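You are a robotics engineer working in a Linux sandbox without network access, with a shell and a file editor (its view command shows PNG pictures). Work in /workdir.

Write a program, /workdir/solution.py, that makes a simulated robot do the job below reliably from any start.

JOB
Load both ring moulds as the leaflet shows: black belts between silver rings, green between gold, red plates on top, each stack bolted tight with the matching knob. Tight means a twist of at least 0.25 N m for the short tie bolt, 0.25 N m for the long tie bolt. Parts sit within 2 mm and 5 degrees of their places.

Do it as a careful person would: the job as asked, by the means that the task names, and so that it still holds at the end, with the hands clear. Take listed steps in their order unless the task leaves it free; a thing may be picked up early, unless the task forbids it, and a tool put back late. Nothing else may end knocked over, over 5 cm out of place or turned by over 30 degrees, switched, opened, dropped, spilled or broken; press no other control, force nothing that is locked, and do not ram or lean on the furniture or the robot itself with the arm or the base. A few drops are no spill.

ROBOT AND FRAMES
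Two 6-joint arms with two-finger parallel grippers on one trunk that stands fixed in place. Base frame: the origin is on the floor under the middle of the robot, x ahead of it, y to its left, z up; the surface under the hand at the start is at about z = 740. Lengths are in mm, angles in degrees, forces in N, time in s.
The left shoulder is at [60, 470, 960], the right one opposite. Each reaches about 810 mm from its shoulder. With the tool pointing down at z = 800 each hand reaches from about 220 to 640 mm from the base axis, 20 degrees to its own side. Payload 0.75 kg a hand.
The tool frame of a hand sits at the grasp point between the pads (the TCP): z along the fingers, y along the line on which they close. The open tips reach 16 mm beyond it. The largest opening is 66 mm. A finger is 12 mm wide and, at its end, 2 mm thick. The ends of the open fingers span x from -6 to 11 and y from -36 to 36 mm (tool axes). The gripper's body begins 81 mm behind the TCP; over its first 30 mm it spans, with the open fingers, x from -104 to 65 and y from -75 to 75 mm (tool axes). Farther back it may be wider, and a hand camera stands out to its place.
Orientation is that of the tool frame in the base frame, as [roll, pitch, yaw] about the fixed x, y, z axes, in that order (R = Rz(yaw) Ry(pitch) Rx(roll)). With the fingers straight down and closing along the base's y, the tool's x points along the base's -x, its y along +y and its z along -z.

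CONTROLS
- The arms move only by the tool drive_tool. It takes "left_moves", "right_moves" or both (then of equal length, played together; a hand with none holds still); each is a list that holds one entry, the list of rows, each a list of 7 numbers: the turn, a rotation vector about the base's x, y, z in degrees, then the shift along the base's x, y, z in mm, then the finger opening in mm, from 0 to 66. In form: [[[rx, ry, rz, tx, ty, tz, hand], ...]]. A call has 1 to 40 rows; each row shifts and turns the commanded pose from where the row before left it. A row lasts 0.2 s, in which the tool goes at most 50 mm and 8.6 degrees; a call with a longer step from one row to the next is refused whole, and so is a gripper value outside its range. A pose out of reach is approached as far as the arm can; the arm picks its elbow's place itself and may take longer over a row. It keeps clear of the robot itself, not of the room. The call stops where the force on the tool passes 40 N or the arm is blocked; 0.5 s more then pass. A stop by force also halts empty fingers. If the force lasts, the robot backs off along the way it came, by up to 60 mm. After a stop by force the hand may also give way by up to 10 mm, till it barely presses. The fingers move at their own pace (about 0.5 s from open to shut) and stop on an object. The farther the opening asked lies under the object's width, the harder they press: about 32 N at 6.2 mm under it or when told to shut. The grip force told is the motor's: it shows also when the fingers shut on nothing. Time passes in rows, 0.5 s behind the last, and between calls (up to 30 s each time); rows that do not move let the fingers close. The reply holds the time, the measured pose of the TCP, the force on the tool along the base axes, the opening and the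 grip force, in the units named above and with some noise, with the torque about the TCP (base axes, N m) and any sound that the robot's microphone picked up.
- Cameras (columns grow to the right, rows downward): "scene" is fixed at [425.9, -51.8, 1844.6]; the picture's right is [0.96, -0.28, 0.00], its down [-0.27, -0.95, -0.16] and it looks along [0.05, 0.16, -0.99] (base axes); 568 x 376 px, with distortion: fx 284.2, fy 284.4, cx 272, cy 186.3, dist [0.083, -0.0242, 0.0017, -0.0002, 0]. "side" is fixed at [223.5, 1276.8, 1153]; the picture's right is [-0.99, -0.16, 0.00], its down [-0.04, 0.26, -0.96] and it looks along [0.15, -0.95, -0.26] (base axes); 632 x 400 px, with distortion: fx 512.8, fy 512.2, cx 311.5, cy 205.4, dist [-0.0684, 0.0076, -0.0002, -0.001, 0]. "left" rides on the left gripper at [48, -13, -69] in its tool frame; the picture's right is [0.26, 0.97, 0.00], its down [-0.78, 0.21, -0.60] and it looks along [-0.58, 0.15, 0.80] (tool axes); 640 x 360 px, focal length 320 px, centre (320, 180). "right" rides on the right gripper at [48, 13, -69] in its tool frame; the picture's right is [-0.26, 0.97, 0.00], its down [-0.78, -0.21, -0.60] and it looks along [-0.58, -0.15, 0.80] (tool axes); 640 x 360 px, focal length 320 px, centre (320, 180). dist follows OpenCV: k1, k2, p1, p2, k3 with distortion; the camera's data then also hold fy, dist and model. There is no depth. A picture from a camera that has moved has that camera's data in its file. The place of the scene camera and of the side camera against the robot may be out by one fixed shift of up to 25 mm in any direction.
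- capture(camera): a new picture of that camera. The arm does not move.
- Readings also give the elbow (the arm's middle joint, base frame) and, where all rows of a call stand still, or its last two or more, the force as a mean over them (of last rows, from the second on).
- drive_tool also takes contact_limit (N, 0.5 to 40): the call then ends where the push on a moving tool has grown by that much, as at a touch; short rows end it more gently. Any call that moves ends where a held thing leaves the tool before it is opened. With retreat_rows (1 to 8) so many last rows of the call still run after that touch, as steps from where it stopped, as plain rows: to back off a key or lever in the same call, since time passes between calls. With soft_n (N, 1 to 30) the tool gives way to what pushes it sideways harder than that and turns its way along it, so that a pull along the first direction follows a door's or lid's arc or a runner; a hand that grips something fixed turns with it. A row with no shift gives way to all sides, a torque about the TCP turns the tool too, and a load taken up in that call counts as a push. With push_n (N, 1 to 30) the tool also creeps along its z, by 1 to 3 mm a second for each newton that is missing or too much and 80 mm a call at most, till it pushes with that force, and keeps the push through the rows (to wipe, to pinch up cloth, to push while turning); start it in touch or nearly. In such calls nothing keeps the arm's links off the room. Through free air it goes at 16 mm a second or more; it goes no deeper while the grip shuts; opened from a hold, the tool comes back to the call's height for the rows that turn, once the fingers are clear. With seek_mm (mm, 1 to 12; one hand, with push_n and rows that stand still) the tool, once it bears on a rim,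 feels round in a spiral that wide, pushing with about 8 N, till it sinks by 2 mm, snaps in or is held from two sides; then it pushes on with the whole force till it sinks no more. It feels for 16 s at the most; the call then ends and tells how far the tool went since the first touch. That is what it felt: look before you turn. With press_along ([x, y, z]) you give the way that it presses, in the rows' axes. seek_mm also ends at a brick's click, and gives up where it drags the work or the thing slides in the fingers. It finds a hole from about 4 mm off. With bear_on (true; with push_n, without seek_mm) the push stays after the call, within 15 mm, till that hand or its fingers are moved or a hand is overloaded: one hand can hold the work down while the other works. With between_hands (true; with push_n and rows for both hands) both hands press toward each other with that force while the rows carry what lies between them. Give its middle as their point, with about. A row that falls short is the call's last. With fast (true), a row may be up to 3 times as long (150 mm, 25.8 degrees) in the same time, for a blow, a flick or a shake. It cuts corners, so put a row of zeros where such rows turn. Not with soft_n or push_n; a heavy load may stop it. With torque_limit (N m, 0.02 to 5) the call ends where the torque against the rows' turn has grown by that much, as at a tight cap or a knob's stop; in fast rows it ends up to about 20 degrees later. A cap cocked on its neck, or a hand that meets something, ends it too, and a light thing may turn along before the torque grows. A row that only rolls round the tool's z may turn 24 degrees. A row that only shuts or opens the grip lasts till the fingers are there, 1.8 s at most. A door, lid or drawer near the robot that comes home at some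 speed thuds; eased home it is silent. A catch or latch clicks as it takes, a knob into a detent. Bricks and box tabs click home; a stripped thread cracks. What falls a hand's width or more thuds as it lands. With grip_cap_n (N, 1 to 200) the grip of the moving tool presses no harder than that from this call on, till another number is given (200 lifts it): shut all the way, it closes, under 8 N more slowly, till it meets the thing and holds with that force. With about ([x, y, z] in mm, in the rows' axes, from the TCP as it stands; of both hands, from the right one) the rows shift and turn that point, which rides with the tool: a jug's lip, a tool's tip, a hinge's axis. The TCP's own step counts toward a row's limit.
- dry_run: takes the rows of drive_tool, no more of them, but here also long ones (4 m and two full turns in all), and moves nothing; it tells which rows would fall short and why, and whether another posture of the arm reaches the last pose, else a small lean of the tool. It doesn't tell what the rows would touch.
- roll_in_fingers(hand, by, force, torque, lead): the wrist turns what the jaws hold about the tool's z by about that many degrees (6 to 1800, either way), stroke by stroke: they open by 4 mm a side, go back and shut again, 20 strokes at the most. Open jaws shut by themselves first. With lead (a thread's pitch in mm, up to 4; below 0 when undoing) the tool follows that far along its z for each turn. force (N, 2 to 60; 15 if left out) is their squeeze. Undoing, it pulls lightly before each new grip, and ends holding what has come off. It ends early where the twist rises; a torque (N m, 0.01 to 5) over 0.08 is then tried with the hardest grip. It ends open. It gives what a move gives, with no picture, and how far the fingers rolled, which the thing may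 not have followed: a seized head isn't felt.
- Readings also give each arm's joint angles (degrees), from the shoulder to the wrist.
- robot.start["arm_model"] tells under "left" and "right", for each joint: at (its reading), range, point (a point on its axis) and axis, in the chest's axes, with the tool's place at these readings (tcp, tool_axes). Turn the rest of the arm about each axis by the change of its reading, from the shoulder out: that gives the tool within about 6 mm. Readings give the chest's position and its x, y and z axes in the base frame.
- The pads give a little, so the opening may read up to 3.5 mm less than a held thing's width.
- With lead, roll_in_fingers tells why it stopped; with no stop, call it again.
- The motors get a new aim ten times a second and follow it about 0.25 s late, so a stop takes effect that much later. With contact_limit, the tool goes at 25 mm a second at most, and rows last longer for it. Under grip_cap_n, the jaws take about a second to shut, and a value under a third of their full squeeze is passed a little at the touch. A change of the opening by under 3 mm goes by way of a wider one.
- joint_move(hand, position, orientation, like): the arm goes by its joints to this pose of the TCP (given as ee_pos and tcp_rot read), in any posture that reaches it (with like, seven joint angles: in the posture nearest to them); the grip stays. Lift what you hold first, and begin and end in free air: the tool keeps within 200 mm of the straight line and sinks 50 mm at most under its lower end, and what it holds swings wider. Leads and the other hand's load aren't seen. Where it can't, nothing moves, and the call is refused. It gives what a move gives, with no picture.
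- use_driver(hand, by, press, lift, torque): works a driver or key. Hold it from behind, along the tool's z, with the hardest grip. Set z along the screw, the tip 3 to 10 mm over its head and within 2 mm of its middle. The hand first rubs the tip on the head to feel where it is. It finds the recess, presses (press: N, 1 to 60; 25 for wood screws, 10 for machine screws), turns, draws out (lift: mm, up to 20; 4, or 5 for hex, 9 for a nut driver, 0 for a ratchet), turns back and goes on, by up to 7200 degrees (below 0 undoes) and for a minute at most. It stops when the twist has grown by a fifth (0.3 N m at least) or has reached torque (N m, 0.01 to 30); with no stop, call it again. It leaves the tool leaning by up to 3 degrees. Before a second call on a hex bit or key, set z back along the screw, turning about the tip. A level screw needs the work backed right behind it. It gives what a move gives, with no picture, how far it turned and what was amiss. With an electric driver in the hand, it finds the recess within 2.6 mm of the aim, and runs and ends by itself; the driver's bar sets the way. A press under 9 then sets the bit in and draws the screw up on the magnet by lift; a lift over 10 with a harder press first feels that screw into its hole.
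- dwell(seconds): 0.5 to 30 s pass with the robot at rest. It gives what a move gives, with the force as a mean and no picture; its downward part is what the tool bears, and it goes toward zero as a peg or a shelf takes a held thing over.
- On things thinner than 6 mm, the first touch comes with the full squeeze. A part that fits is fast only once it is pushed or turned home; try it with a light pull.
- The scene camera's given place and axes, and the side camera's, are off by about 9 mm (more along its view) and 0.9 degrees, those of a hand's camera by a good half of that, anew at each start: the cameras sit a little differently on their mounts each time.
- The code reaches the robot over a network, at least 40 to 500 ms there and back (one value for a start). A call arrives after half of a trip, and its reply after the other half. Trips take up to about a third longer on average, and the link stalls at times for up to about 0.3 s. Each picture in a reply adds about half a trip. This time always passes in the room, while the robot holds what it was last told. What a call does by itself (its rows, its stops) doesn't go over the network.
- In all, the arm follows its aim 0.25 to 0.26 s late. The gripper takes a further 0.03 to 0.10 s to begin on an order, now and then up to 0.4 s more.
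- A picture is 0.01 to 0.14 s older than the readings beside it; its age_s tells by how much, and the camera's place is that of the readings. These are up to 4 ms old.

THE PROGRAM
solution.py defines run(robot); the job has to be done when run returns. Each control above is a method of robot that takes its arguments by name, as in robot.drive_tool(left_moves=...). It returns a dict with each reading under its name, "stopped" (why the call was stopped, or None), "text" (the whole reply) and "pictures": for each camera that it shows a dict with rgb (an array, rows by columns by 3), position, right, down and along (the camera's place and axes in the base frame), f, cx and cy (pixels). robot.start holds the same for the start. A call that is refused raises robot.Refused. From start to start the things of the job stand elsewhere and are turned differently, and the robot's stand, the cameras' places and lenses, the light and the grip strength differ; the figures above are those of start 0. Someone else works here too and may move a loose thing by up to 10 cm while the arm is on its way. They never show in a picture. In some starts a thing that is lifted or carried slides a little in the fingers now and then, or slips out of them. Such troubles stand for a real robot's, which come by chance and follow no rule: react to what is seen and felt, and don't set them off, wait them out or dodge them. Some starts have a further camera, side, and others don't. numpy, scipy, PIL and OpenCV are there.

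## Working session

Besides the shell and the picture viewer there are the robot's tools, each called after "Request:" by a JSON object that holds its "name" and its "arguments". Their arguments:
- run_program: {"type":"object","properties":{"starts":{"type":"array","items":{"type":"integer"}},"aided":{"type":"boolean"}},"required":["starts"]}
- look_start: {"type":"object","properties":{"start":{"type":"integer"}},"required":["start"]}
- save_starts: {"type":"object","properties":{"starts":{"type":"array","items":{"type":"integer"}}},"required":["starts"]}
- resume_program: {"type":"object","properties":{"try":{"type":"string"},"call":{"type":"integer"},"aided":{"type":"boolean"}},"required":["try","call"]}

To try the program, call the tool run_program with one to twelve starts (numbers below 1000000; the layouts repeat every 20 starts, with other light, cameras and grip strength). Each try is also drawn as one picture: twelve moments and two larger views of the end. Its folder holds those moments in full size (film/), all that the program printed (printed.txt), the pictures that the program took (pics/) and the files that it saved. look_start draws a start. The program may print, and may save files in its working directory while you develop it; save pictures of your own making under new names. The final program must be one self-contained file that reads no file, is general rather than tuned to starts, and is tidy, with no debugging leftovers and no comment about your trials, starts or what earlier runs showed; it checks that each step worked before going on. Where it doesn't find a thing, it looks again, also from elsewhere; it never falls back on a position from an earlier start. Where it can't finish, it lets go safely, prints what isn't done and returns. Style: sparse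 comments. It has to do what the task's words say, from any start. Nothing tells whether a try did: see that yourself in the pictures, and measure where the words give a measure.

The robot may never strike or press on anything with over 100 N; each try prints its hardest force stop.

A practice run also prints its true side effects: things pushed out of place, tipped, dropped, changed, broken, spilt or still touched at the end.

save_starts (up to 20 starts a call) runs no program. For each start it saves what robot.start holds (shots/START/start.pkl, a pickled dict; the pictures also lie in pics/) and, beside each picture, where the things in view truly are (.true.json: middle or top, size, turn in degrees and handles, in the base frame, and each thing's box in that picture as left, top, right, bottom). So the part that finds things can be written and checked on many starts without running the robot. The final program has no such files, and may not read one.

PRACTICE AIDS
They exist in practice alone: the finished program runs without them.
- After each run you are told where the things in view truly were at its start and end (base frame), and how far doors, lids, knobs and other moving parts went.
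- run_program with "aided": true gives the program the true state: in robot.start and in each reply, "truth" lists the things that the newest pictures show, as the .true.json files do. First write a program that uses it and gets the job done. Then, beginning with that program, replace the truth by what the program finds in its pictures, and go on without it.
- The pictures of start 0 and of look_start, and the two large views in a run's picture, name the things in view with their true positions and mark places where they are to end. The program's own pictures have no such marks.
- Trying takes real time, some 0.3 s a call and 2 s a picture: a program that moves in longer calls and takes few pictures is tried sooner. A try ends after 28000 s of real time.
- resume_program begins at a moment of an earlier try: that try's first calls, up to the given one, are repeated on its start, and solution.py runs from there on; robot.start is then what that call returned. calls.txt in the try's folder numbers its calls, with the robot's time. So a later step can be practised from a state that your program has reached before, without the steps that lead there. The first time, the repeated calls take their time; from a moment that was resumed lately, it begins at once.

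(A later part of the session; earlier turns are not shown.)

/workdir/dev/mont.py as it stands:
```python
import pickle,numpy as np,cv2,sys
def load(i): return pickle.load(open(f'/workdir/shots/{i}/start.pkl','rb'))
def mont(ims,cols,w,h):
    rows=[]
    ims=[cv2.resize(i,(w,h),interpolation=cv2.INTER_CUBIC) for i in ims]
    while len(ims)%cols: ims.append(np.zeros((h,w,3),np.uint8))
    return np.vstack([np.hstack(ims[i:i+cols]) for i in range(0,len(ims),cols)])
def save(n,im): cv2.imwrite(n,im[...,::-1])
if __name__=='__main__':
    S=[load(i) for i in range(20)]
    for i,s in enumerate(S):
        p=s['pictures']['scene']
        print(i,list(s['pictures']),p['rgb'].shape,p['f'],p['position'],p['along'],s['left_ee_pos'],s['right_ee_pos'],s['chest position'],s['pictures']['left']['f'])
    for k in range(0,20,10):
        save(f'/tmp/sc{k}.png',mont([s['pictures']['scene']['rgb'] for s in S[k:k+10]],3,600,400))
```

```bash
cd /workdir; sed -n 1,290p src/d_job.py
```

```text
# ---------------------------------------------------------------- the job

FOOT = TABLE + 16
PARKED = (-25, 300, 20)
BENCH = np.array([480.0, 0.0, TABLE])


@dataclass(eq=False)
class Mould:
    ring: Kind
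    belt: Kind
    bolt: Bolt
    foot: np.ndarray = None
    socket: np.ndarray = None
    arm: Arm = None
    tilt: float = 0
    top: np.ndarray = None
    top_kind: Kind = None

    def seat(self, kind):
        """Where the frame of the next part belongs."""
        return self.top + UP * (5.8 if kind.soft else PLATE.height if kind is self.bolt else self.ring.height - 6.5)


@dataclass(eq=False)
class Part:
    kind: Kind
    pose: np.ndarray
    fallen: bool = False

    @property
    def place(self):
        return self.pose[:3, 3]


class Job:
    def __init__(self, robot):
        self.robot = robot
        self.arms = [Arm(robot, "left"), Arm(robot, "right")]
        self.moulds = [Mould(SILVER, BLACK, SHORT), Mould(GOLD, GREEN, LONG)]
        self.parts = []
        self.misses = []
        self.busy = None
        self.scene_error = np.eye(4)

    # ---- moving about

    def posts(self):
        """Tall things, as (place, radius, top)."""
        stacks = [(m.top, 30, m.top[2] + m.top_kind.height) for m in self.moulds if m.top is not None]
        return stacks + [(m.socket, 20, m.socket[2] + m.bolt.height) for m in self.moulds if m.socket is not None]

    @staticmethod
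    def overlap(points, posts, margin):
        """How far points would have to rise to be over all posts."""
        return max((top - points[norm((points - place)[:, :2], axis=1) < radius + margin, 2].min(initial=1e4)
                    for place, radius, top in posts), default=-1e4)

    def travel(self, arm, goal):
        """Go to a posture, no higher than it takes to pass over things."""
        if self.busy not in (None, arm):
            self.park(self.busy)
        self.busy = arm
        load = [carry(arm.grip, circle(r, z, 12)) for r, z in arm.held.profile[:2]] if arm.held else []
        shape, speed = np.vstack([hand_points(max(arm.gap, arm.opening)), *load]), 30 if arm.held else 40
        track = [arm.q, *line(arm.q, goal, speed / 3)]
        level = np.array([polar(q)[2] for q in track])
        clouds = [carry(arm.tool(q), shape) for q in track]
        need = level + [max(0, TABLE + 34 - c[:, 2].min(), self.overlap(c, self.posts(), 25) + 12) for c in clouds]
        need = np.minimum(np.maximum.accumulate(need), np.maximum.accumulate(need[::-1])[::-1])
        keep = [*range(0, len(track) - 1, 3), len(track) - 1]
        corners = [raised(track[i], need[max(i - 3, 0):i + 4].max() - level[i]) for i in keep]
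        path = line(arm.q, corners[0], 15) + corners[:1] if need[:4].max() > level[0] + 15 else []
        for a, b in zip(corners, corners[1:]):
            path += line(a, b, speed + 5)
        if need[-4:].max() > level[-1] + 1:
            path += line(corners[-1], goal, 20)
        arm.follow(path, hold=3)

    def park(self, arm):
        self.travel(arm, arm.aloft(*PARKED))
        self.busy = None

    def look_at(self, arm, point, tilt, back, swing=None):
        """A picture that shows a point just under the fingertips, so far beyond them; tilted more if need be."""
        for more in range(0, 36, 4):
            grip = fingertips(tilt + more)
            grip[:3, 3] += unit(grip[:3, 3] - arm.mount[:3, 3]) * [1, 0, 1] * back
            if arm.solve(point, grip, swing) is not None:
                break
        arm.opening = 66
        self.travel(arm, arm.reach(point, grip, swing))
        return arm.look()

    # ---- finding things

    def scene(self):
        if self.busy:
            self.park(self.busy)
        view = View(self.robot.capture(camera="scene")["pictures"]["scene"])
        view.camera = self.scene_error @ view.camera
        return view

    def sweep(self, arm):
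        """Pictures of an arm's side of the table from its own camera."""
        arm.opening = 66
        views = []
        for turn in (10, 28, 46):
            self.travel(arm, arm.aloft(turn, 400, -3))
            views.append(arm.look())
        return views

    def note(self, views, bare=0.55):
        """List the parts that lie on the table."""
        self.parts = [p for p in self.parts if p.fallen]
        for view in views:
            for kind in LOOSE:
                for place in view.spot(kind, BENCH, 560, bare):
                    taken = [p.place for p in self.parts] + [post[0] for post in self.posts()]
                    if all(norm((place - other)[:2]) > 45 for other in taken):
                        self.parts.append(Part(kind, frame(place)))
        dbg(len(self.parts), *[f'{p.kind.colour}{p.place[:2].round()}' for p in self.parts])

    def find_fixtures(self, views):
        feet = [[p for view in views for p in view.spot(m.ring, BENCH + UP * (FOOT - TABLE), 560, ground="black")]
                for m in self.moulds]
        pairs = [(a, b) for a in feet[0] for b in feet[1] if 80 < norm(a - b) < 140]
        for mould, foot in zip(self.moulds, pairs[0] if pairs else ()):
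            mould.foot, mould.top, mould.top_kind = foot, foot, mould.ring
            places = [p for view in views for p in view.spot_knob(mould.bolt, BENCH, 560)]
            mould.socket = next((p for p in places if all(norm((p - f)[:2]) > 110 for f in pairs[0])), None)
        return all(m.socket is not None for m in self.moulds)

    def calibrate(self, arm, mould):
        """Learn how far the joints truly lie from their readings, by looking at a mould from several sides."""
        sights, first = [], np.r_[mould.foot, np.zeros(12)]
        x = first

        def errors(v):
            rows = [(v - first) / [60, 60, 1, 0.5, 0.7, 1, 5, 5, 5, 1.5, 1.5, 1.5, 0.5, 0.5, 0.5]]
            for q, local in sights:
                pose = arm.flange(q + v[3:9]) @ frame(v[9:12], v[12:]) @ arm.mount @ local
                rows.append(np.r_[pose[:3, 3] - v[:3], np.degrees(pose[:2, 2])] * 500 / local[2, 3])
            return np.concatenate(rows)

        for back, tilt, swing, aside in ((190, 12, 0, 0), (120, 12, 0, 35), (100, 15, 35, 0), (100, 30, 22, 0),
                                         (110, 22, 0, -35), (100, 15, -35, 0), (100, 30, -22, 0), (90, 40, None, 0),
                                         (50, 32, None, 0)):
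            point = x[:3] + UP * 22 + np.cross(UP, arm.outward(x[:3])) * aside
            view = self.look_at(arm, point, tilt, back, swing)
            guesses = [frame(p) for p in [x[:3], *view.spot(mould.ring, x[:3], 50, ground="black")]]
            pose, score = view.fit(mould.ring, guesses, (10, 10, 12), 6)
            if score > 0.4:
                sights.append((arm.q - arm.offset, inv(view.camera) @ pose))
                x = least_squares(errors, x, loss="soft_l1").x
                arm.offset, arm.skew, mould.top = x[3:9], frame(x[9:12], x[12:]), x[:3]
                arm.read(arm.reply)
        dbg('cal', x, errors(x)[15:].std() / 2)
        if len(sights) < 4:
            raise Trouble(f"the {arm.hand} camera does not make out the {mould.ring.colour} mould")
        mould.arm, mould.foot = arm, x[:3]
        for mould.tilt in range(24, 50, 2):
            q = arm.solve(mould.foot + UP * 10, fingertips(mould.tilt))
            if q is not None and q[1] < 68.5 and q[2] > np.interp(mould.tilt, [26, 42], [52, 33]):
                break

    def prepare(self):
        for arm in self.arms * 2:
            if arm.command is None:
                with suppress(self.robot.Refused):
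                    arm.jump(arm.aloft(*PARKED))
        if any(arm.command is None for arm in self.arms):
            raise Trouble("the arms cannot be moved aside")
        views = [self.scene()]
        for arm in self.arms:
            own = self.sweep(arm)
            arm.mount = fit_mount(own, arm.mount)
            views += own
        if not self.find_fixtures(views[:1]) and not self.find_fixtures(views):
            raise Trouble("the moulds and their bolts are not to be seen")
        rough = np.mean([m.foot for m in self.moulds], 0)
        for arm, mould in zip(self.arms, sorted(self.moulds, key=lambda m: -m.foot[1])):
            self.calibrate(arm, mould)
            self.inspect(mould)
            dbg('mould', mould.foot, mould.tilt, norm((mould.foot - arm.shoulder)[:2]))
        self.scene_error = frame((np.mean([m.foot for m in self.moulds], 0) - rough) * [1, 1, 0])
        for mould in self.moulds:
            mould.socket = carry(self.scene_error, mould.socket)
        self.note([self.scene()])

    def inspect(self, mould, behind=()):
        """Look at the top of a stack, and note anew where it is."""
        view = self.look_at(mould.arm, mould.top + UP * (mould.top_kind.height + 6), mould.tilt, 30)
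        pose, score = view.fit(mould.top_kind, [frame(mould.top)], (4, 4, 3), behind=behind)
        if score > 0.55:
            mould.top = pose[:3, 3]
        return view

    def find_fallen(self, kind, near):
        """Search round a place, from several sides, for a part that has come down there."""
        TAG[0] = 'hunt ' + kind.colour
        ground = np.r_[near[:2], TABLE]
        others = [p.place for p in self.parts if p.kind is kind] + [m.foot for m in self.moulds]
        stacks = [column(m.top + UP * 12, 24) for m in self.moulds]
        tops = [m.top + UP * (m.top_kind.height - drop) for m in self.moulds for drop in (2, 10)
                if norm((m.top - ground)[:2]) < 60]
        for arm in sorted(self.arms, key=lambda a: norm(ground - a.shoulder)):
            for swing in (0, 30, -30) if arm.solve(ground, fingertips(44)) is not None else ():
                view = self.look_at(arm, ground + UP * 35, 10, 150, swing)
                pose, score = max(view.hunt(kind, [ground, ground + UP * 11], 80, others, stacks),
                                  view.hunt(kind, tops, 24), key=lambda found: found[1] * self.is_loose(kind, found[0]))
                if score > 0.45 and self.is_loose(kind, pose) and view.tint(kind, pose) > 0.25:
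                    self.parts.append(Part(kind, pose, fallen=True))
                    return

    def is_loose(self, kind, pose):
        """Whether a pose is not that of a part which has been stacked."""
        return pose is not None and not any(
            norm((pose[:3, 3] - m.top)[:2]) < 10 and pose[2, 3] < m.top[2] + (0 if kind.soft else 6) for m in self.moulds)

    def doubt(self, part):
        return sum(kind is part.kind and norm((place - part.place)[:2]) < 30 for kind, place in self.misses)

    # ---- handling loose parts

    def grasp_plan(self, arm, part, tilt):
        """(cost, grip, swing) of the best way to take a part at this tilt."""
        others = [post for post in self.posts() if post[2] > part.place[2] + 12]
        others += [(p.place, 26, p.place[2] + p.kind.height) for p in self.parts if p is not part]
        a, b = [m.foot for m in self.moulds]
        others += [(a + t * (b - a), 44, FOOT - 4) for t in np.linspace(-0.2, 1.2, 5)]
        best = (np.inf, None, None)
        for side in (arm.side, -arm.side) if part.kind.soft else (arm.side,):
            grip = part.kind.grip(tilt, side)
            for swing in (None, 20, -20, 35, -35, 55, -55):
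                q = arm.solve(part.place, grip, swing, part.pose[:3, 2])
                if q is not None:
                    cloud = carry(arm.tool(q), hand_points(part.kind.opening))
                    cost = sum(20 * (self.overlap(cloud, others, m) > -m / 2) for m in (-8, -4, 0, 4, 8, 12))
                    cost += 100 * (cloud[:, 2].min() < min(TABLE, part.place[2]) - 2)
                    cost += abs(swing or 0) / 4 + 3 * max(0, 38 - q[2]) + 10 * max(0, q[1] - 68) + (side != arm.side)
                    best = min(best, (cost, grip, swing), key=lambda plan: plan[0])
                if best[0] < 5:
                    return best
        return best

    def pick(self, arm, part, tilt):
        kind = part.kind
        TAG[0] = 'pick ' + kind.colour
        view = self.look_at(arm, part.place + UP * 12, min(tilt, 28), 60)
        guesses = [part.pose] + [frame(p) for p in view.spot(kind, part.place, 26)[:1]]
        self.locate(part, *view.fit(kind, guesses, (9, 9, 7), 4))
        cost, grip, swing = self.grasp_plan(arm, part, tilt)
        dbg(arm.hand, 'pick', kind.name, part.place, 'tilt', tilt, 'cost', cost, swing, 't', arm.reply['clock'])
        if grip is None:
            raise Trouble(f"the {kind.name} is out of reach")
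        axis, arm.opening = part.pose[:3, 2], kind.opening
        self.travel(arm, arm.reach(part.place + axis * (kind.height - kind.grip_at[2] + 8), grip, swing, axis))
        self.locate(part, *arm.look().fit(kind, [part.pose], (4, 4, 3)))
        arm.settle(part.place + UP * 0.3, grip, swing, (1.5, 1.5, 0.8), axis=axis)
        arm.shut()
        dbg('   gap', arm.gap, arm.reply[arm.hand + '_grip_force'])
        if not arm.grips(kind):
            raise Trouble(f"the fingers missed the {kind.name}")
        arm.held, arm.grip = kind, grip
        self.parts.remove(part)

    @staticmethod
    def locate(part, pose, score):
        if score < 0.35:
            raise Trouble(f"the {part.kind.name} is not where it was")
        part.pose = pose if lean(pose) > 3 else upright(pose)

    @staticmethod
    def regard(arm):
        """See how the held part lies in the fingers. Gives by how much that has changed."""
        kind, view = arm.held, arm.look()
        if not arm.grips(kind):
            raise Trouble(f"the {kind.name} is no longer held as it was")
        pose, score = view.fit(kind, [arm.tool() @ arm.grip], give=6)
        if score < 0.55:
            slid = [arm.tool() @ frame(FINGERTIP, (0, a, 0)) @ inv(frame(FINGERTIP)) @ arm.grip for a in range(-28, 29, 7)]
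            pose, score = view.fit(kind, slid, (9, 9, 9), 8)
        if score < 0.3:
            raise Trouble(f"the {kind.name} is not to be made out in the fingers")
        grip = inv(arm.tool()) @ pose
        if kind.soft and lean(grip, arm.grip[:3, 2]) < 6:
            grip[:3, :3] = arm.grip[:3, :3]
        end = [0, 0, kind.profile[0][1]]
        change, arm.grip = norm(carry(grip, end) - carry(arm.grip, end)), grip
```

```bash
cd /workdir; sed -n 290,560p src/d_job.py; cat dev/hook.py dev/build.sh dev/lib.py dev/v.py
```

```text
        change, arm.grip = norm(carry(grip, end) - carry(arm.grip, end)), grip
        return change

    def free_spot(self, arms):
        """A bare place on the table that these arms reach."""
        grid, share = self.scene().chart(BENCH, 400)
        reach = np.max([norm((grid - arm.shoulder)[..., :2], axis=-1) for arm in arms], 0)
        cost = np.maximum(reach, 570) + 3000 * np.maximum(0, 0.99 - share("table", 0, 48, 1))
        cost += 2 * np.maximum(0, 380 - reach) + 0.2 * np.maximum(0, 400 - grid[..., 0])
        for place, _, _ in self.posts():
            cost += 3 * np.maximum(0, 115 - norm((grid - place)[..., :2], axis=-1))
        dbg('free', cost.min(), grid[np.unravel_index(cost.argmin(), cost.shape)])
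        return grid[np.unravel_index(cost.argmin(), cost.shape)]

    def set_down(self, arm, spot):
        TAG[0] = 'relay'
        part = Part(arm.held, frame(spot))
        self.travel(arm, arm.reach(spot + UP * 18, arm.grip))
        arm.follow(line(arm.q, arm.reach(spot - UP * 5, arm.grip), 8), learn=False)
        arm.release(part.kind.opening)
        self.parts.append(part)
        arm.rise(18)
        return part

    def hand_on(self, part, taker):
        """Set a part down where the arm that needs it can take it."""
        def cost(plan):
            return self.grasp_plan(plan[0], part, plan[1])[0] + abs(plan[1] - 24) / 2

        spot = self.free_spot(self.arms)
        plans = [(arm, tilt) for arm in self.arms for tilt in range(12, 50, 4)
                 if arm.solve(spot + 15 * arm.outward(spot), fingertips(tilt)) is not None]
        giver, tilt = min(plans, key=cost, default=(taker, 44))
        self.pick(giver, part, tilt)
        return self.set_down(giver, spot)

    def fetch(self, mould, kind):
        arm = mould.arm
        if all(p.kind is not kind for p in self.parts):
            self.note([self.scene()])
        if all(p.kind is not kind or self.doubt(p) > 1 for p in self.parts):
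            self.note([self.scene(), *self.sweep(self.arms[0]), *self.sweep(self.arms[1])], 0.45)
        costs = {p: self.grasp_plan(arm, p, mould.tilt)[0] for p in self.parts if p.kind is kind}
        if not costs:
            raise Trouble(f"no {kind.name} is to be seen")
        part = min(costs, key=lambda p: min(costs[p], 50) + p.place[0] / 100 + 100 * (self.doubt(p) - p.fallen))
        try:
            if costs[part] > 30 or self.doubt(part):
                part = self.hand_on(part, arm)
            self.pick(arm, part, mould.tilt)
        except Trouble:
            self.misses.append((kind, part.place))
            raise

    def recover(self):
        """Get the working hand clear after a trouble. Gives the place where it lost what it held."""
        arm, lost = self.busy, None
        if arm is None:
            return None
        if arm.held and arm.gap < 1.5:
            lost, arm.held = (arm.tool() @ arm.grip)[:3, 3], None
        if not arm.held:
            arm.opening = min(66, arm.gap + 14)
        with suppress(Trouble):
            arm.rise(90)
        with suppress(self.robot.Refused):
            arm.jump(arm.q)
        return lost

    # ---- stacking

    def place(self, mould):
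        arm, kind = mould.arm, mould.arm.held
        TAG[0] = 'place ' + kind.colour
        seat = mould.seat(kind)
        self.travel(arm, arm.reach(seat + UP * (26 if kind.soft else 18), arm.grip))
        self.regard(arm)
        for _ in range(3):
            if kind.soft:
                arm.settle(seat + UP * 5, arm.grip, None, (0.6, 0.6, 1.2), 8)
                if self.regard(arm) < 1.3:
                    break
            else:
                arm.settle(seat + UP * 10, arm.grip, None, (1.5, 1.5, 2.5), 4)
                if arm.settle(seat - UP, arm.grip, None, (2, 2, 2), 2, learn=False)[2] < 3.5:
                    break
                self.regard(arm)
        arm.release(kind.opening)
        arm.rise(22)

    def nudge(self, mould, pose):
        """Ease a belt that has caught on the core into its groove, holding it lightly from outside."""
        arm, seat = mould.arm, mould.seat(mould.belt)
        grip, aside = fingertips(mould.tilt) @ frame(-UP * 2), (pose[:3, 3] - seat) * [1, 1, 0]
        self.travel(arm, arm.reach(seat + aside + UP * 28, grip))
        arm.settle(seat + aside, grip, tries=3, learn=False)
        arm.release(54)
        arm.settle(seat - unit(aside), grip, None, (0.6, 0.6, 2), 3, learn=False)
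        arm.release(66)
        arm.rise(28)

    def is_seated(self, mould, kind):
        TAG[0] = 'check ' + kind.colour
        if not kind.soft:
            seat = mould.seat(kind)
            view = self.look_at(mould.arm, seat + UP * (kind.height + 6), mould.tilt, 30)
            pose, score = view.fit(kind, [frame(seat)], (5, 5, 6), 5)
            if score < 0.45 or lean(pose) > 2.5 or (abs(pose[:3, 3] - seat) > [3.5, 3.5, 2.5]).any():
                return False
            mould.top, mould.top_kind = pose[:3, 3], kind
            return True
        for _ in range(4):
            view = self.inspect(mould, [(kind.profile, frame(mould.seat(kind)))])
            seat, core = mould.seat(kind), [(mould.ring.profile, frame(mould.top))]
            pose, score = view.fit(kind, [frame(seat)], (4, 4, 5), 6, core)
            dbg('   tint', view.tint(kind, pose))
            if min(score, view.tint(kind, pose)) > 0.45 and lean(pose) < 2.5 and norm(pose[:3, 3] - seat) < 2:
                return True
            pose, score = view.hunt(kind, [seat, seat + UP * 7], 12, behind=core)
            if min(score, view.tint(kind, pose)) < 0.4 or pose[2, 3] < seat[2] - 2:
                break
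            dbg('NUDGE')
            self.nudge(mould, pose)
        return False

    def stack(self, mould, kind):
        """Put the next part on a mould, and go on till it is seen to sit there."""
        for _ in range(10):
            try:
                if not mould.arm.held:
                    self.fetch(mould, kind)
                self.place(mould)
                last_seen = mould.top
            except Trouble as trouble:
                dbg('TROUBLE', trouble)
                last_seen = self.recover()
            if last_seen is not None and norm((last_seen - mould.top)[:2]) < 40 and self.is_seated(mould, kind):
                return
            dbg('RETRY', last_seen)
            if last_seen is not None:
                self.find_fallen(kind, last_seen)
            self.put_back()
            self.note([self.scene()])
        raise Trouble(f"no {kind.name} could be seated on the {mould.ring.colour} mould")

    def put_back(self):
        for arm in self.arms:
            if arm.held in LOOSE:
                self.set_down(arm, self.free_spot([arm]))

    # ---- bolting

    def bolt_tilt(self, mould):
        """The least tilt at which the hand reaches the bolt in its socket and can turn it on the stack."""
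        seat, clear = mould.seat(mould.bolt), UP * (mould.bolt.length + 25)
        stations = ((seat, 32), (seat, -32), (seat + clear, 0), (mould.socket + clear, 30), (mould.socket, -30))
        for tilt in range(20, 50, 2):
            postures = [mould.arm.solve(point, mould.bolt.grip(tilt), swing) for point, swing in stations]
            if all(q is not None and q[2] > 46 for q in postures):
                break
        return tilt

    @staticmethod
    def see_knob(view, bolt, near, span, sunk):
        """The pose of a standing bolt whose shaft is hidden from so far under its hub, or None."""
        guesses = [frame(near, UP * turn) for turn in range(0, 60, 10)]
        pose, score = view.fit(bolt, guesses, span, 3, [column(near - UP * sunk, 16 + span[0])])
        return pose if score > 0.4 else None

    def take_bolt(self, mould, grip):
        arm, bolt = mould.arm, mould.bolt
        TAG[0] = 'take bolt'
        view = self.look_at(arm, mould.socket + UP * 17, 15, 90)
        knob = self.see_knob(view, bolt, mould.socket, (27, 27, 9), 18)
        if knob is None:
            raise Trouble(f"the {bolt.name} is not in its socket")
        mould.socket = knob[:3, 3]
        swing = wrap(bearing(knob[:3, 0]) - bearing(arm.outward(mould.socket)), 60)
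        self.travel(arm, arm.reach(mould.socket + UP * 26, grip, swing))
        knob = self.see_knob(arm.look(), bolt, mould.socket, (5, 5, 4), 18)
        if knob is None:
            raise Trouble(f"the {bolt.name} is not in its socket")
        arm.settle(knob[:3, 3], grip, swing)
        arm.shut()
        if not arm.grips(bolt):
            raise Trouble(f"the fingers missed the {bolt.name}")
        arm.held, arm.grip = bolt, grip
        arm.rise(bolt.length + 5)

    def insert(self, mould):
        arm, bolt = mould.arm, mould.bolt
        TAG[0] = 'insert'
        seat = mould.seat(bolt)
        self.regard(arm)
        self.travel(arm, arm.reach(seat + UP * (bolt.length + 20), arm.grip))
        for aside in (np.zeros(3), np.zeros(3), *circle(2, 0, 5)):
            self.regard(arm)
            arm.settle(seat + aside + UP * (bolt.length + 6), arm.grip, None, (0.7, 0.7, 2.5), 8)
            arm.follow(line(arm.q, raised(arm.q, -20), 4), learn=False)
            dbg('   in', (arm.tool() @ arm.grip)[:3, 3] - seat - UP * bolt.length)
            if (arm.tool() @ arm.grip)[2, 3] < seat[2] + bolt.length - 6:
                arm.follow(line(arm.q, arm.reach(seat + UP * 2, arm.grip), 4), learn=False)
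                dbg('   down', (arm.tool() @ arm.grip)[:3, 3] - seat)
                if (arm.tool() @ arm.grip)[2, 3] < seat[2] + bolt.length / 2:
                    return arm.release(bolt.opening)
            arm.rise(seat[2] + bolt.length + 10 - (arm.tool() @ arm.grip)[2, 3])
        raise Trouble(f"the {bolt.name} does not go into its stack")

    def tighten(self, mould, grip):
        """Turn the knob stroke by stroke, till it is down and the hardest grip turns it no further."""
        arm, bolt, seat = mould.arm, mould.bolt, mould.seat(mould.bolt)
        TAG[0] = 'turn'
        knob = self.see_knob(arm.look(), bolt, seat + UP * 4, (4, 4, 6), 4)
        stroke, stalls = 26, 0
        for _ in range(100):
            if knob is None:
                raise Trouble(f"the {bolt.name} is not to be seen in its stack")
            centre = knob[:3, 3]
            arm.swing(centre, grip, stroke, 7)
            arm.settle(centre, grip, stroke, (2, 3, 2), 3)
            arm.shut()
            gripped = arm.grips(bolt)
            arm.swing(centre - UP, grip, -stroke, stroke / 5)
            twist = arm.reply[arm.hand + "_moment"][2]
            arm.release(bolt.opening)
            before, knob = knob, self.see_knob(arm.look(), bolt, centre, (3, 3, 3), 1)
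            if knob is not None and gripped:
                turned = (bearing(before[:3, 0]) - bearing(knob[:3, 0]) + 3) % 60 - 3
                dbg('   stroke', knob[:3, 3] - seat, 'turned', turned, 'twist', twist)
                down = knob[2, 3] < seat[2] + 1.5
                stroke = 14 if down and turned < 1.5 * stroke else 26
                stalls = stalls + 1 if down and turned < 3 else 0
                if stalls == 3:
                    mould.top, mould.top_kind = knob[:3, 3], bolt
                    return arm.rise(40)
        raise Trouble(f"the {bolt.name} does not come tight")

    def fasten(self, mould):
        grip = mould.bolt.grip(self.bolt_tilt(mould))
        dbg('bolt tilt', self.bolt_tilt(mould))
        self.take_bolt(mould, grip)
        self.insert(mould)
        self.tighten(mould, grip)


def run(robot):
    job = Job(robot)
    job.prepare()
    for level in range(4):
        for mould in job.moulds:
            job.stack(mould, mould.belt)
        for mould in job.moulds:
            job.stack(mould, mould.ring if level < 3 else PLATE)
    for mould in job.moulds:
        job.fasten(mould)
    job.park(job.busy)
    dbg('DONE')

import pickle as _pk, time as _tm
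np.set_printoptions(precision=1,suppress=True,linewidth=200)
LOG=[];VIEWS=[];_F=open('dbg.txt','w')
def dbg(*a): print(*[round(float(x),2) if isinstance(x,(float,np.floating)) else x for x in a],file=_F,flush=True)
def _look(self):
    c=self.robot.capture(camera=self.hand);v=View(c['pictures'][self.hand],self);v.n=len(VIEWS)
    VIEWS.append(dict(hand=self.hand,q=self.q,gap=self.gap,jpg=cv2.imencode('.jpg',v.rgb,[1,97,cv2.IMWRITE_JPEG_SAMPLING_FACTOR,cv2.IMWRITE_JPEG_SAMPLING_FACTOR_444])[1],mount=self.mount,skew=self.skew,offset=self.offset,fits=[],clock=self.reply['clock'],truth=c.get('truth'),tag=TAG[0]));return v
TAG=['']
Arm.look=_look
_fit=View.fit
def fit_(self,kind,guesses,*a,**k):
    p,s=_fit(self,kind,guesses,*a,**k)
    VIEWS[self.n]['fits'].append(dict(kind=kind.name,pose=p,score=s,guess=guesses[0],camera=self.camera,at=self.project(carry(p,self.outline(kind,p,k.get('behind',a[2] if len(a)>2 else ()))[0])).astype(np.float32)))
    dbg(f'   v{self.n}',kind.name,p[:3,3],'d',(p-guesses[0])[:3,3],'lean',np.degrees(p[:2,2]),'sc',s);return p,s
View.fit=fit_
_hunt=View.hunt
def hunt_(self,kind,grounds,*a,**k):
    p,s=_hunt(self,kind,grounds,*a,**k)
    if p is not None:
        VIEWS[self.n]['fits'].append(dict(kind=kind.name,pose=p,score=s,args=(grounds,a,k),camera=self.camera,at=self.project(carry(p,self.outline(kind,p)[0])).astype(np.float32)))
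        dbg(f'   v{self.n} hunt',kind.name,p[:3,3],'lean',np.degrees(p[:2,2]),'sc',s,'tint',self.tint(kind,p))
    return p,s
View.hunt=hunt_
STATES=[];NC=[0]
class _R:
    def __init__(s,r): s.r=r;s.start=r.start;s.Refused=r.Refused
    def __getattr__(s,k):
        def f(**a): NC[0]+=1;return getattr(s.r,k)(**a)
        return f
def _state(job):
    return dict(call=NC[0],arms=[{k:getattr(a,k) for k in('mount','skew','offset','trim','command','opening')} for a in job.arms],busy=job.busy and job.busy.hand,err=job.scene_error,
      moulds=[dict(foot=m.foot,socket=m.socket,tilt=m.tilt,top=m.top,top_kind=m.top_kind.name,arm=m.arm.hand) for m in job.moulds],parts=[(p.kind.name,p.pose) for p in job.parts])
def _wrap(f):
    def g(job,m,*a): STATES.append(_state(job));dbg('STEP',len(STATES)-1,m.ring.colour,*[k.name for k in a],'call',NC[0]);return f(job,m,*a)
    return g
Job.stack=_wrap(Job.stack);Job.fasten=_wrap(Job.fasten)
_follow=Arm.follow
def follow_(self,path,*a,**k):
    q0=self.q;t=self.trim;r=_follow(self,path,*a,**k);LOG.append(dict(hand=self.hand,q0=q0,path=path,q1=self.q,trim=t,a=a,k=k,tag=TAG[0],gap=self.gap));return r
Arm.follow=follow_
_settle=Arm.settle
def settle_(self,point,*a,**k):
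    n=len(LOG);m=_settle(self,point,*a,**k);dbg('   settle',point,'miss',m,'calls',len(LOG)-n);return m
Arm.settle=settle_
_run=run
def run(robot):
    try: _run(_R(robot))
    finally: _pk.dump(dict(views=VIEWS,moves=LOG,states=STATES),open('log.pkl','wb'));dbg('cpu',_tm.process_time())
cd /workdir; cat src/*.py $1 dev/hook.py > solution.py; python3 -c "import ast;ast.parse(open('solution.py').read())"
import sys,glob,pickle;sys.path.insert(0,'/workdir/dev')
from mont import load,mont,save
def dbg(*a): print(*a)
TAG=['']
for _f in sorted(glob.glob('/workdir/src/*.py')): exec(compile(open(_f).read(),_f,'exec'))
np.set_printoptions(precision=2,suppress=True,linewidth=200)
class Fake:
    def __init__(s,i=0): s.start=load(i)
    def capture(s,camera): return s.start
def log(r): return pickle.load(open(glob.glob(f'/workdir/runs/{r}')[0]+'/log.pkl','rb'))
_fk=Fake()
def view(e):
    a=Arm(_fk,e['hand']);a.q,a.gap,a.mount,a.skew=e['q'],e['gap'],e['mount'],e['skew']
    return View(dict(rgb=cv2.imdecode(e['jpg'],1),f=320,cx=320,cy=180),a)
def overlay(rgb,sets,text='',sc=1,box=None):
    x0,y0,x1,y1=box or (0,0,640,360)
    im=cv2.resize(rgb[y0:y1,x0:x1],None,fx=sc,fy=sc,interpolation=cv2.INTER_CUBIC if sc>=1 else cv2.INTER_AREA)
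    for U,c in zip(sets,[(255,0,255),(0,255,255),(255,255,0),(255,0,0),(0,255,0)]*9):
        for u in U: cv2.circle(im,tuple(np.clip(np.round((u-[x0,y0]+.5)*sc-.5),-9,9999).astype(int).tolist()),1 if sc>1.5 or len(U)<20 else 0,c,-1)
    im=im[::-1,::-1].copy();cv2.putText(im,text,(3,12),0,.4,(255,255,0),1);return im
def sheet(ims,cols): save('/tmp/a.png',mont(ims,cols,ims[0].shape[1],ims[0].shape[0]))
# v.py run ids cols scale [c=crop] [n=no overlay]
from lib import *
V=log(sys.argv[1])['views'];ids=[]
for t in sys.argv[2].split(','):
    a=t.split('-');ids+=range(int(a[0]),int(a[-1])+1)
o=''.join(sys.argv[5:])
sheet([overlay(cv2.imdecode(V[i]['jpg'],1),[] if 'n' in o else [f['at'] for f in V[i]['fits']],f"{i} {V[i]['hand'][0]} {V[i]['tag']} "+' '.join(f"{f['score']:.2f}" for f in V[i]['fits'][:4]),float(sys.argv[4]),(150,0,490,240) if 'c' in o else None) for i in ids if i<len(V)],int(sys.argv[3]))
```

```bash
cd /workdir; sh dev/build.sh
```

```text
(no output)
```

Request:
{"name": "run_program", "arguments": {"starts": [0,4,9,1,2,3], "aided": true}}

```text
start 0: the program ran to its end; ended at 1748 s after 953 calls; force stops 0; side effects: none; picture: runs/021_start0/film.png
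truly, at the start (base frame, mm): narrow raw belt middle [371.0, 432.0, 744.0], turned -168.0 degrees; narrow mould ring middle [372.0, -79.0, 749.0], turned -73.0 degrees; narrow raw belt middle [673.0, -210.0, 744.0], turned -69.0 degrees; narrow mould ring middle [509.0, -252.0, 749.0], turned -96.0 degrees; narrow raw belt middle [389.0, 242.0, 744.0], turned -64.0 degrees; narrow mould ring middle [604.0, -126.0, 749.0], turned -89.0 degrees; narrow raw belt middle [396.0, 141.0, 744.0], turned -94.0 degrees; closing plate middle [493.0, 315.0, 749.0], turned -106.0 degrees; wide raw belt middle [576.0, 205.0, 746.0], turned -96.0 degrees; wide mould ring middle [520.0, -349.0, 752.0], turned -69.0 degrees; wide raw belt middle [503.0, 433.0, 746.0], turned -84.0 degrees; wide mould ring middle [376.0, -223.0, 752.0], turned -91.0 degrees; wide raw belt middle [417.0, -326.0, 746.0], turned -72.0 degrees; wide mould ring middle [503.0, -121.0, 752.0], turned -118.0 degrees; wide raw belt middle [584.0, 294.0, 746.0], turned -92.0 degrees; closing plate middle [386.0, 336.0, 749.0], turned -64.0 degrees
truly, at the end (base frame, mm): narrow raw belt middle [540.0, 105.0, 766.0], turned 162.0 degrees; narrow mould ring middle [540.0, 105.0, 778.0], turned -24.0 degrees; narrow raw belt middle [540.0, 105.0, 804.0], turned -11.0 degrees; narrow mould ring middle [540.0, 104.0, 790.0], turned -49.0 degrees; narrow raw belt middle [540.0, 105.0, 779.0], turned -63.0 degrees; narrow mould ring middle [540.0, 104.0, 803.0], turned -47.0 degrees; narrow raw belt middle [540.0, 104.0, 791.0], turned -84.0 degrees; closing plate middle [540.0, -4.0, 835.0], turned -151.0 degrees; wide raw belt middle [540.0, -5.0, 804.0], turned -138.0 degrees; wide mould ring middle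 [540.0, -5.0, 821.0], turned -41.0 degrees; wide raw belt middle [540.0, -5.0, 786.0], turned -153.0 degrees; wide mould ring middle [540.0, -5.0, 785.0], turned -89.0 degrees; wide raw belt middle [540.0, -5.0, 769.0], turned -57.0 degrees; wide mould ring middle [540.0, -5.0, 803.0], turned -114.0 degrees; wide raw belt middle [540.0, -5.0, 822.0], turned -143.0 degrees; closing plate middle [539.0, 105.0, 815.0], turned -83.0 degrees

start 4: the program crashed; ended at 1107 s after 521 calls; force stops 0; side effects: none; picture: runs/021_start4/film.png
truly, at the start (base frame, mm): narrow raw belt middle [357.0, 275.0, 744.0], turned -74.0 degrees; narrow mould ring middle [409.0, -139.0, 749.0], turned -109.0 degrees; narrow raw belt middle [604.0, -372.0, 744.0], turned -92.0 degrees; narrow mould ring middle [485.0, -352.0, 749.0], turned -90.0 degrees; narrow raw belt middle [374.0, -33.0, 744.0], turned -81.0 degrees; narrow mould ring middle [601.0, -293.0, 749.0], turned -88.0 degrees; narrow raw belt middle [457.0, 70.0, 744.0], turned -78.0 degrees; closing plate middle [488.0, 154.0, 749.0], turned -96.0 degrees; wide raw belt middle [591.0, 72.0, 746.0], turned -104.0 degrees; wide mould ring middle [502.0, -456.0, 752.0], turned -70.0 degrees; wide raw belt middle [484.0, 253.0, 746.0], turned -102.0 degrees; wide mould ring middle [388.0, -361.0, 752.0], turned 109.0 degrees; wide raw belt middle [391.0, -451.0, 746.0], turned -65.0 degrees; wide mould ring middle [509.0, -257.0, 752.0], turned -98.0 degrees; wide raw belt middle [670.0, 194.0, 746.0], turned 10.0 degrees; closing plate middle [375.0, 179.0, 749.0], turned 17.0 degrees
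truly, at the end (base frame, mm): narrow raw belt middle [540.0, -45.0, 766.0], turned -88.0 degrees; narrow mould ring middle [540.0, -45.0, 778.0], turned -92.0 degrees; narrow raw belt middle [540.0, -44.0, 804.0], turned -30.0 degrees; narrow mould ring middle [539.0, -45.0, 790.0], turned -42.0 degrees; narrow raw belt middle [540.0, -45.0, 779.0], turned -67.0 degrees; narrow mould ring middle [540.0, -45.0, 803.0], turned -43.0 degrees; narrow raw belt middle [540.0, -45.0, 791.0], turned -81.0 degrees; closing plate middle [539.0, -154.0, 835.0], turned -137.0 degrees; wide raw belt middle [540.0, -154.0, 804.0], turned -137.0 degrees; wide mould ring middle [540.0, -154.0, 803.0], turned -37.0 degrees; wide raw belt middle [540.0, -155.0, 786.0], turned -151.0 degrees; wide mould ring middle [540.0, -155.0, 785.0], turned 125.0 degrees; wide raw belt middle [540.0, -155.0, 769.0], turned -41.0 degrees; wide mould ring middle [539.0, -154.0, 821.0], turned -88.0 degrees; wide raw belt middle [539.0, -154.0, 822.0], turned -75.0 degrees; closing plate middle [540.0, -44.0, 815.0], turned 13.0 degrees
Traceback (most recent call last):
  File "solution.py", line 1239, in run
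    try: _run(_R(robot))
         ~~~~^^^^^^^^^^^
  File "solution.py", line 1189, in run
    job.fasten(mould)
    ~~~~~~~~~~^^^^^^^
  File "solution.py", line 1226, in g
    def g(job,m,*a): STATES.append(_state(job));dbg('STEP',len(STATES)-1,m.ring.colour,*[k.name for k in a],'call',NC[0]);return f(job,m,*a)
                                                                                                                                 ~^^^^^^^^^^
  File "solution.py", line 1175, in fasten
    self.take_bolt(mould, grip)
    ~~~~~~~~~~~~~~^^^^^^^^^^^^^
  File "solution.py", line 1113, in take_bolt
    self.travel(arm, arm.reach(mould.socket + UP * 26, grip, swing))
                     ~~~~~~~~~^^^^^^^^^^^^^^^^^^^^^^^^^^^^^^^^^^^^^
  File "solution.py", line 539, in reach
    raise Trouble(f"the {self.hand} hand cannot reach {np.round(point).tolist()}")
<run_path>.Trouble: the left hand cannot reach [595.0, 261.0, 817.0]

start 9: the program ran to its end; ended at 1624 s after 907 calls; force stops 0; side effects: none; picture: runs/021_start9/film.png
truly, at the start (base frame, mm): narrow raw belt middle [413.0, 351.0, 744.0], turned -106.0 degrees; narrow mould ring middle [507.0, -173.0, 749.0], turned -98.0 degrees; narrow raw belt middle [597.0, -227.0, 744.0], turned -93.0 degrees; narrow mould ring middle [489.0, -255.0, 749.0], turned -95.0 degrees; narrow raw belt middle [421.0, 170.0, 744.0], turned -98.0 degrees; narrow mould ring middle [684.0, -179.0, 749.0], turned 124.0 degrees; narrow raw belt middle [551.0, 185.0, 744.0], turned -92.0 degrees; closing plate middle [554.0, 271.0, 749.0], turned -78.0 degrees; wide raw belt middle [682.0, 145.0, 746.0], turned -103.0 degrees; wide mould ring middle [558.0, -404.0, 752.0], turned -109.0 degrees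; wide raw belt middle [554.0, 363.0, 746.0], turned -99.0 degrees; wide mould ring middle [401.0, -273.0, 752.0], turned -93.0 degrees; wide raw belt middle [453.0, -382.0, 746.0], turned -105.0 degrees; wide mould ring middle [474.0, -75.0, 752.0], turned -108.0 degrees; wide raw belt middle [672.0, 232.0, 746.0], turned -74.0 degrees; closing plate middle [458.0, 263.0, 749.0], turned 179.0 degrees
truly, at the end (base frame, mm): narrow raw belt middle [590.0, 55.0, 766.0], turned -125.0 degrees; narrow mould ring middle [590.0, 54.0, 790.0], turned -62.0 degrees; narrow raw belt middle [590.0, 54.0, 804.0], turned -47.0 degrees; narrow mould ring middle [590.0, 55.0, 778.0], turned -53.0 degrees; narrow raw belt middle [590.0, 54.0, 779.0], turned -96.0 degrees; narrow mould ring middle [590.0, 54.0, 803.0], turned 170.0 degrees; narrow raw belt middle [590.0, 54.0, 791.0], turned -100.0 degrees; closing plate middle [590.0, -55.0, 835.0], turned -129.0 degrees; wide raw belt middle [590.0, -55.0, 822.0], turned -148.0 degrees; wide mould ring middle [590.0, -55.0, 821.0], turned -82.0 degrees; wide raw belt middle [590.0, -55.0, 786.0], turned -155.0 degrees; wide mould ring middle [590.0, -55.0, 785.0], turned -85.0 degrees; wide raw belt middle [590.0, -55.0, 769.0], turned -82.0 degrees; wide mould ring middle [590.0, -55.0, 803.0], turned -129.0 degrees; wide raw belt middle [590.0, -55.0, 804.0], turned -119.0 degrees; closing plate middle [590.0, 55.0, 815.0], turned 166.0 degrees

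start 1: the program ran to its end; ended at 1693 s after 915 calls; force stops 0; side effects: none; picture: runs/021_start1/film.png
truly, at the start (base frame, mm): narrow raw belt middle [367.0, 396.0, 744.0], turned -91.0 degrees; narrow mould ring middle [415.0, -79.0, 749.0], turned -119.0 degrees; narrow raw belt middle [616.0, -245.0, 744.0], turned -109.0 degrees; narrow mould ring middle [500.0, -274.0, 749.0], turned -76.0 degrees; narrow raw belt middle [433.0, 79.0, 744.0], turned -109.0 degrees; narrow mould ring middle [617.0, -153.0, 749.0], turned -113.0 degrees; narrow raw belt middle [458.0, 166.0, 744.0], turned 102.0 degrees; closing plate middle [499.0, 274.0, 749.0], turned -97.0 degrees; wide raw belt middle [576.0, 150.0, 746.0], turned 113.0 degrees; wide mould ring middle [495.0, -367.0, 752.0], turned -92.0 degrees; wide raw belt middle [500.0, 374.0, 746.0], turned -93.0 degrees; wide mould ring middle [380.0, -256.0, 752.0], turned -100.0 degrees; wide raw belt middle [406.0, -395.0, 746.0], turned -91.0 degrees; wide mould ring middle [494.0, -184.0, 752.0], turned -98.0 degrees; wide raw belt middle [596.0, 280.0, 746.0], turned -104.0 degrees; closing plate middle [375.0, 276.0, 749.0], turned -87.0 degrees
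truly, at the end (base frame, mm): narrow raw belt middle [540.0, 55.0, 766.0], turned -109.0 degrees; narrow mould ring middle [540.0, 55.0, 778.0], turned -102.0 degrees; narrow raw belt middle [540.0, 55.0, 804.0], turned -51.0 degrees; narrow mould ring middle [540.0, 55.0, 790.0], turned -29.0 degrees; narrow raw belt middle [540.0, 55.0, 779.0], turned -99.0 degrees; narrow mould ring middle [540.0, 55.0, 803.0], turned -68.0 degrees; narrow raw belt middle [540.0, 55.0, 791.0], turned 103.0 degrees; closing plate middle [539.0, -55.0, 835.0], turned -146.0 degrees; wide raw belt middle [540.0, -55.0, 804.0], turned 65.0 degrees; wide mould ring middle [540.0, -56.0, 821.0], turned -66.0 degrees; wide raw belt middle [540.0, -55.0, 786.0], turned -151.0 degrees; wide mould ring middle [540.0, -55.0, 785.0], turned -95.0 degrees; wide raw belt middle [540.0, -55.0, 769.0], turned -70.0 degrees; wide mould ring middle [540.0, -55.0, 803.0], turned -92.0 degrees; wide raw belt middle [539.0, -56.0, 822.0], turned -165.0 degrees; closing plate middle [540.0, 55.0, 815.0], turned -93.0 degrees

start 2: the program crashed; ended at 1402 s after 690 calls; force stops 0; side effects: none; picture: runs/021_start2/film.png
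truly, at the start (base frame, mm): narrow raw belt middle [389.0, 383.0, 744.0], turned -120.0 degrees; narrow mould ring middle [375.0, -148.0, 749.0], turned -91.0 degrees; narrow raw belt middle [609.0, -273.0, 744.0], turned -77.0 degrees; narrow mould ring middle [485.0, -260.0, 749.0], turned -85.0 degrees; narrow raw belt middle [422.0, 73.0, 744.0], turned -87.0 degrees; narrow mould ring middle [590.0, -182.0, 749.0], turned -91.0 degrees; narrow raw belt middle [488.0, 190.0, 744.0], turned -104.0 degrees; closing plate middle [505.0, 277.0, 749.0], turned -105.0 degrees; wide raw belt middle [583.0, 161.0, 746.0], turned -81.0 degrees; wide mould ring middle [516.0, -351.0, 752.0], turned -83.0 degrees; wide raw belt middle [500.0, 384.0, 746.0], turned -100.0 degrees; wide mould ring middle [371.0, -269.0, 752.0], turned -87.0 degrees; wide raw belt middle [378.0, -378.0, 746.0], turned -116.0 degrees; wide mould ring middle [501.0, -164.0, 752.0], turned -86.0 degrees; wide raw belt middle [589.0, 287.0, 746.0], turned -90.0 degrees; closing plate middle [396.0, 255.0, 749.0], turned -96.0 degrees
truly, at the end (base frame, mm): narrow raw belt middle [540.0, 55.0, 766.0], turned -139.0 degrees; narrow mould ring middle [540.0, 55.0, 778.0], turned -67.0 degrees; narrow raw belt middle [400.0, 91.0, 744.0], turned -2.0 degrees; narrow mould ring middle [541.0, 55.0, 790.0], turned -43.0 degrees; narrow raw belt middle [541.0, 55.0, 779.0], turned -65.0 degrees; narrow mould ring middle [590.0, -182.0, 749.0], turned -91.0 degrees; narrow raw belt middle [399.0, 17.0, 744.0], turned -115.0 degrees; closing plate middle [505.0, 277.0, 749.0], turned -105.0 degrees; wide raw belt middle [541.0, -55.0, 786.0], turned -117.0 degrees; wide mould ring middle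 [516.0, -351.0, 752.0], turned -83.0 degrees; wide raw belt middle [540.0, -55.0, 769.0], turned -156.0 degrees; wide mould ring middle [540.0, -55.0, 785.0], turned -72.0 degrees; wide raw belt middle [378.0, -378.0, 746.0], turned -116.0 degrees; wide mould ring middle [540.0, -55.0, 803.0], turned -76.0 degrees; wide raw belt middle [589.0, 287.0, 746.0], turned -90.0 degrees; closing plate middle [396.0, 255.0, 749.0], turned -96.0 degrees
Traceback (most recent call last):
  File "solution.py", line 1239, in run
    try: _run(_R(robot))
         ~~~~^^^^^^^^^^^
  File "solution.py", line 1185, in run
    job.stack(mould, mould.belt)
    ~~~~~~~~~^^^^^^^^^^^^^^^^^^^
  File "solution.py", line 1226, in g
    def g(job,m,*a): STATES.append(_state(job));dbg('STEP',len(STATES)-1,m.ring.colour,*[k.name for k in a],'call',NC[0]);return f(job,m,*a)
                                                                                                                                 ~^^^^^^^^^^
  File "solution.py", line 1078, in stack
    raise Trouble(f"no {kind.name} could be seated on the {mould.ring.colour} mould")
<run_path>.Trouble: no black belt could be seated on the silver mould

start 3: the program crashed; ended at 1080 s after 594 calls; force stops 0; side effects: rm wide belt3 on the floor; picture: runs/021_start3/film.png
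truly, at the start (base frame, mm): narrow raw belt middle [408.0, 318.0, 744.0], turned 93.0 degrees; narrow mould ring middle [360.0, -227.0, 749.0], turned -69.0 degrees; narrow raw belt middle [565.0, -365.0, 744.0], turned -118.0 degrees; narrow mould ring middle [471.0, -356.0, 749.0], turned 85.0 degrees; narrow raw belt middle [361.0, 61.0, 744.0], turned -80.0 degrees; narrow mould ring middle [603.0, -264.0, 749.0], turned 17.0 degrees; narrow raw belt middle [448.0, 56.0, 744.0], turned -76.0 degrees; closing plate middle [505.0, 178.0, 749.0], turned -94.0 degrees; wide raw belt middle [572.0, 82.0, 746.0], turned -92.0 degrees; wide mould ring middle [517.0, -490.0, 752.0], turned -75.0 degrees; wide raw belt middle [500.0, 270.0, 746.0], turned -61.0 degrees; wide mould ring middle [377.0, -356.0, 752.0], turned -91.0 degrees; wide raw belt middle [394.0, -471.0, 746.0], turned -116.0 degrees; wide mould ring middle [481.0, -263.0, 752.0], turned -91.0 degrees; wide raw belt middle [656.0, 182.0, 746.0], turned -88.0 degrees; closing plate middle [415.0, 155.0, 749.0], turned -100.0 degrees
truly, at the end (base frame, mm): narrow raw belt middle [540.0, -46.0, 779.0], turned 75.0 degrees; narrow mould ring middle [540.0, -45.0, 778.0], turned -40.0 degrees; narrow raw belt middle [541.0, -46.0, 804.0], turned -67.0 degrees; narrow mould ring middle [541.0, -46.0, 790.0], turned 140.0 degrees; narrow raw belt middle [540.0, -45.0, 766.0], turned -70.0 degrees; narrow mould ring middle [541.0, -46.0, 803.0], turned 59.0 degrees; narrow raw belt middle [541.0, -46.0, 791.0], turned -84.0 degrees; closing plate middle [505.0, 178.0, 749.0], turned -94.0 degrees; wide raw belt middle [541.0, -154.0, 804.0], turned -130.0 degrees; wide mould ring middle [541.0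, -154.0, 821.0], turned -39.0 degrees; wide raw belt middle [540.0, -155.0, 786.0], turned -109.0 degrees; wide mould ring middle [540.0, -155.0, 785.0], turned -76.0 degrees; wide raw belt middle [540.0, -155.0, 769.0], turned -81.0 degrees; wide mould ring middle [540.0, -154.0, 803.0], turned -83.0 degrees; wide raw belt middle [-489.0, 585.0, 29.0], turned 119.0 degrees; closing plate middle [415.0, 155.0, 749.0], turned -100.0 degrees
Traceback (most recent call last):
  File "solution.py", line 1239, in run
    try: _run(_R(robot))
         ~~~~^^^^^^^^^^^
  File "solution.py", line 1185, in run
    job.stack(mould, mould.belt)
    ~~~~~~~~~^^^^^^^^^^^^^^^^^^^
  File "solution.py", line 1226, in g
    def g(job,m,*a): STATES.append(_state(job));dbg('STEP',len(STATES)-1,m.ring.colour,*[k.name for k in a],'call',NC[0]);return f(job,m,*a)
                                                                                                                                 ~^^^^^^^^^^
  File "solution.py", line 1071, in stack
    if last_seen is not None and norm((last_seen - mould.top)[:2]) < 40 and self.is_seated(mould, kind):
                                                                            ~~~~~~~~~~~~~~^^^^^^^^^^^^^
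  File "solution.py", line 1054, in is_seated
    if min(score, view.tint(kind, pose)) < 0.4 or pose[2, 3] < seat[2] - 2:
                  ~~~~~~~~~^^^^^^^^^^^^
  File "solution.py", line 361, in tint
    at = self.project(carry(pose, circle(26, kind.height - 1.5 if kind.soft else 6.8)))[None]
                      ~~~~~^^^^^^^^^^^^^^^^^^^^^^^^^^^^^^^^^^^^^^^^^^^^^^^^^^^^^^^^^^^
  File "solution.py", line 33, in carry
    return np.asarray(points, float) @ pose[:3, :3].T + pose[:3, 3]
                                       ~~~~^^^^^^^^
TypeError: 'NoneType' object is not subscriptable
```

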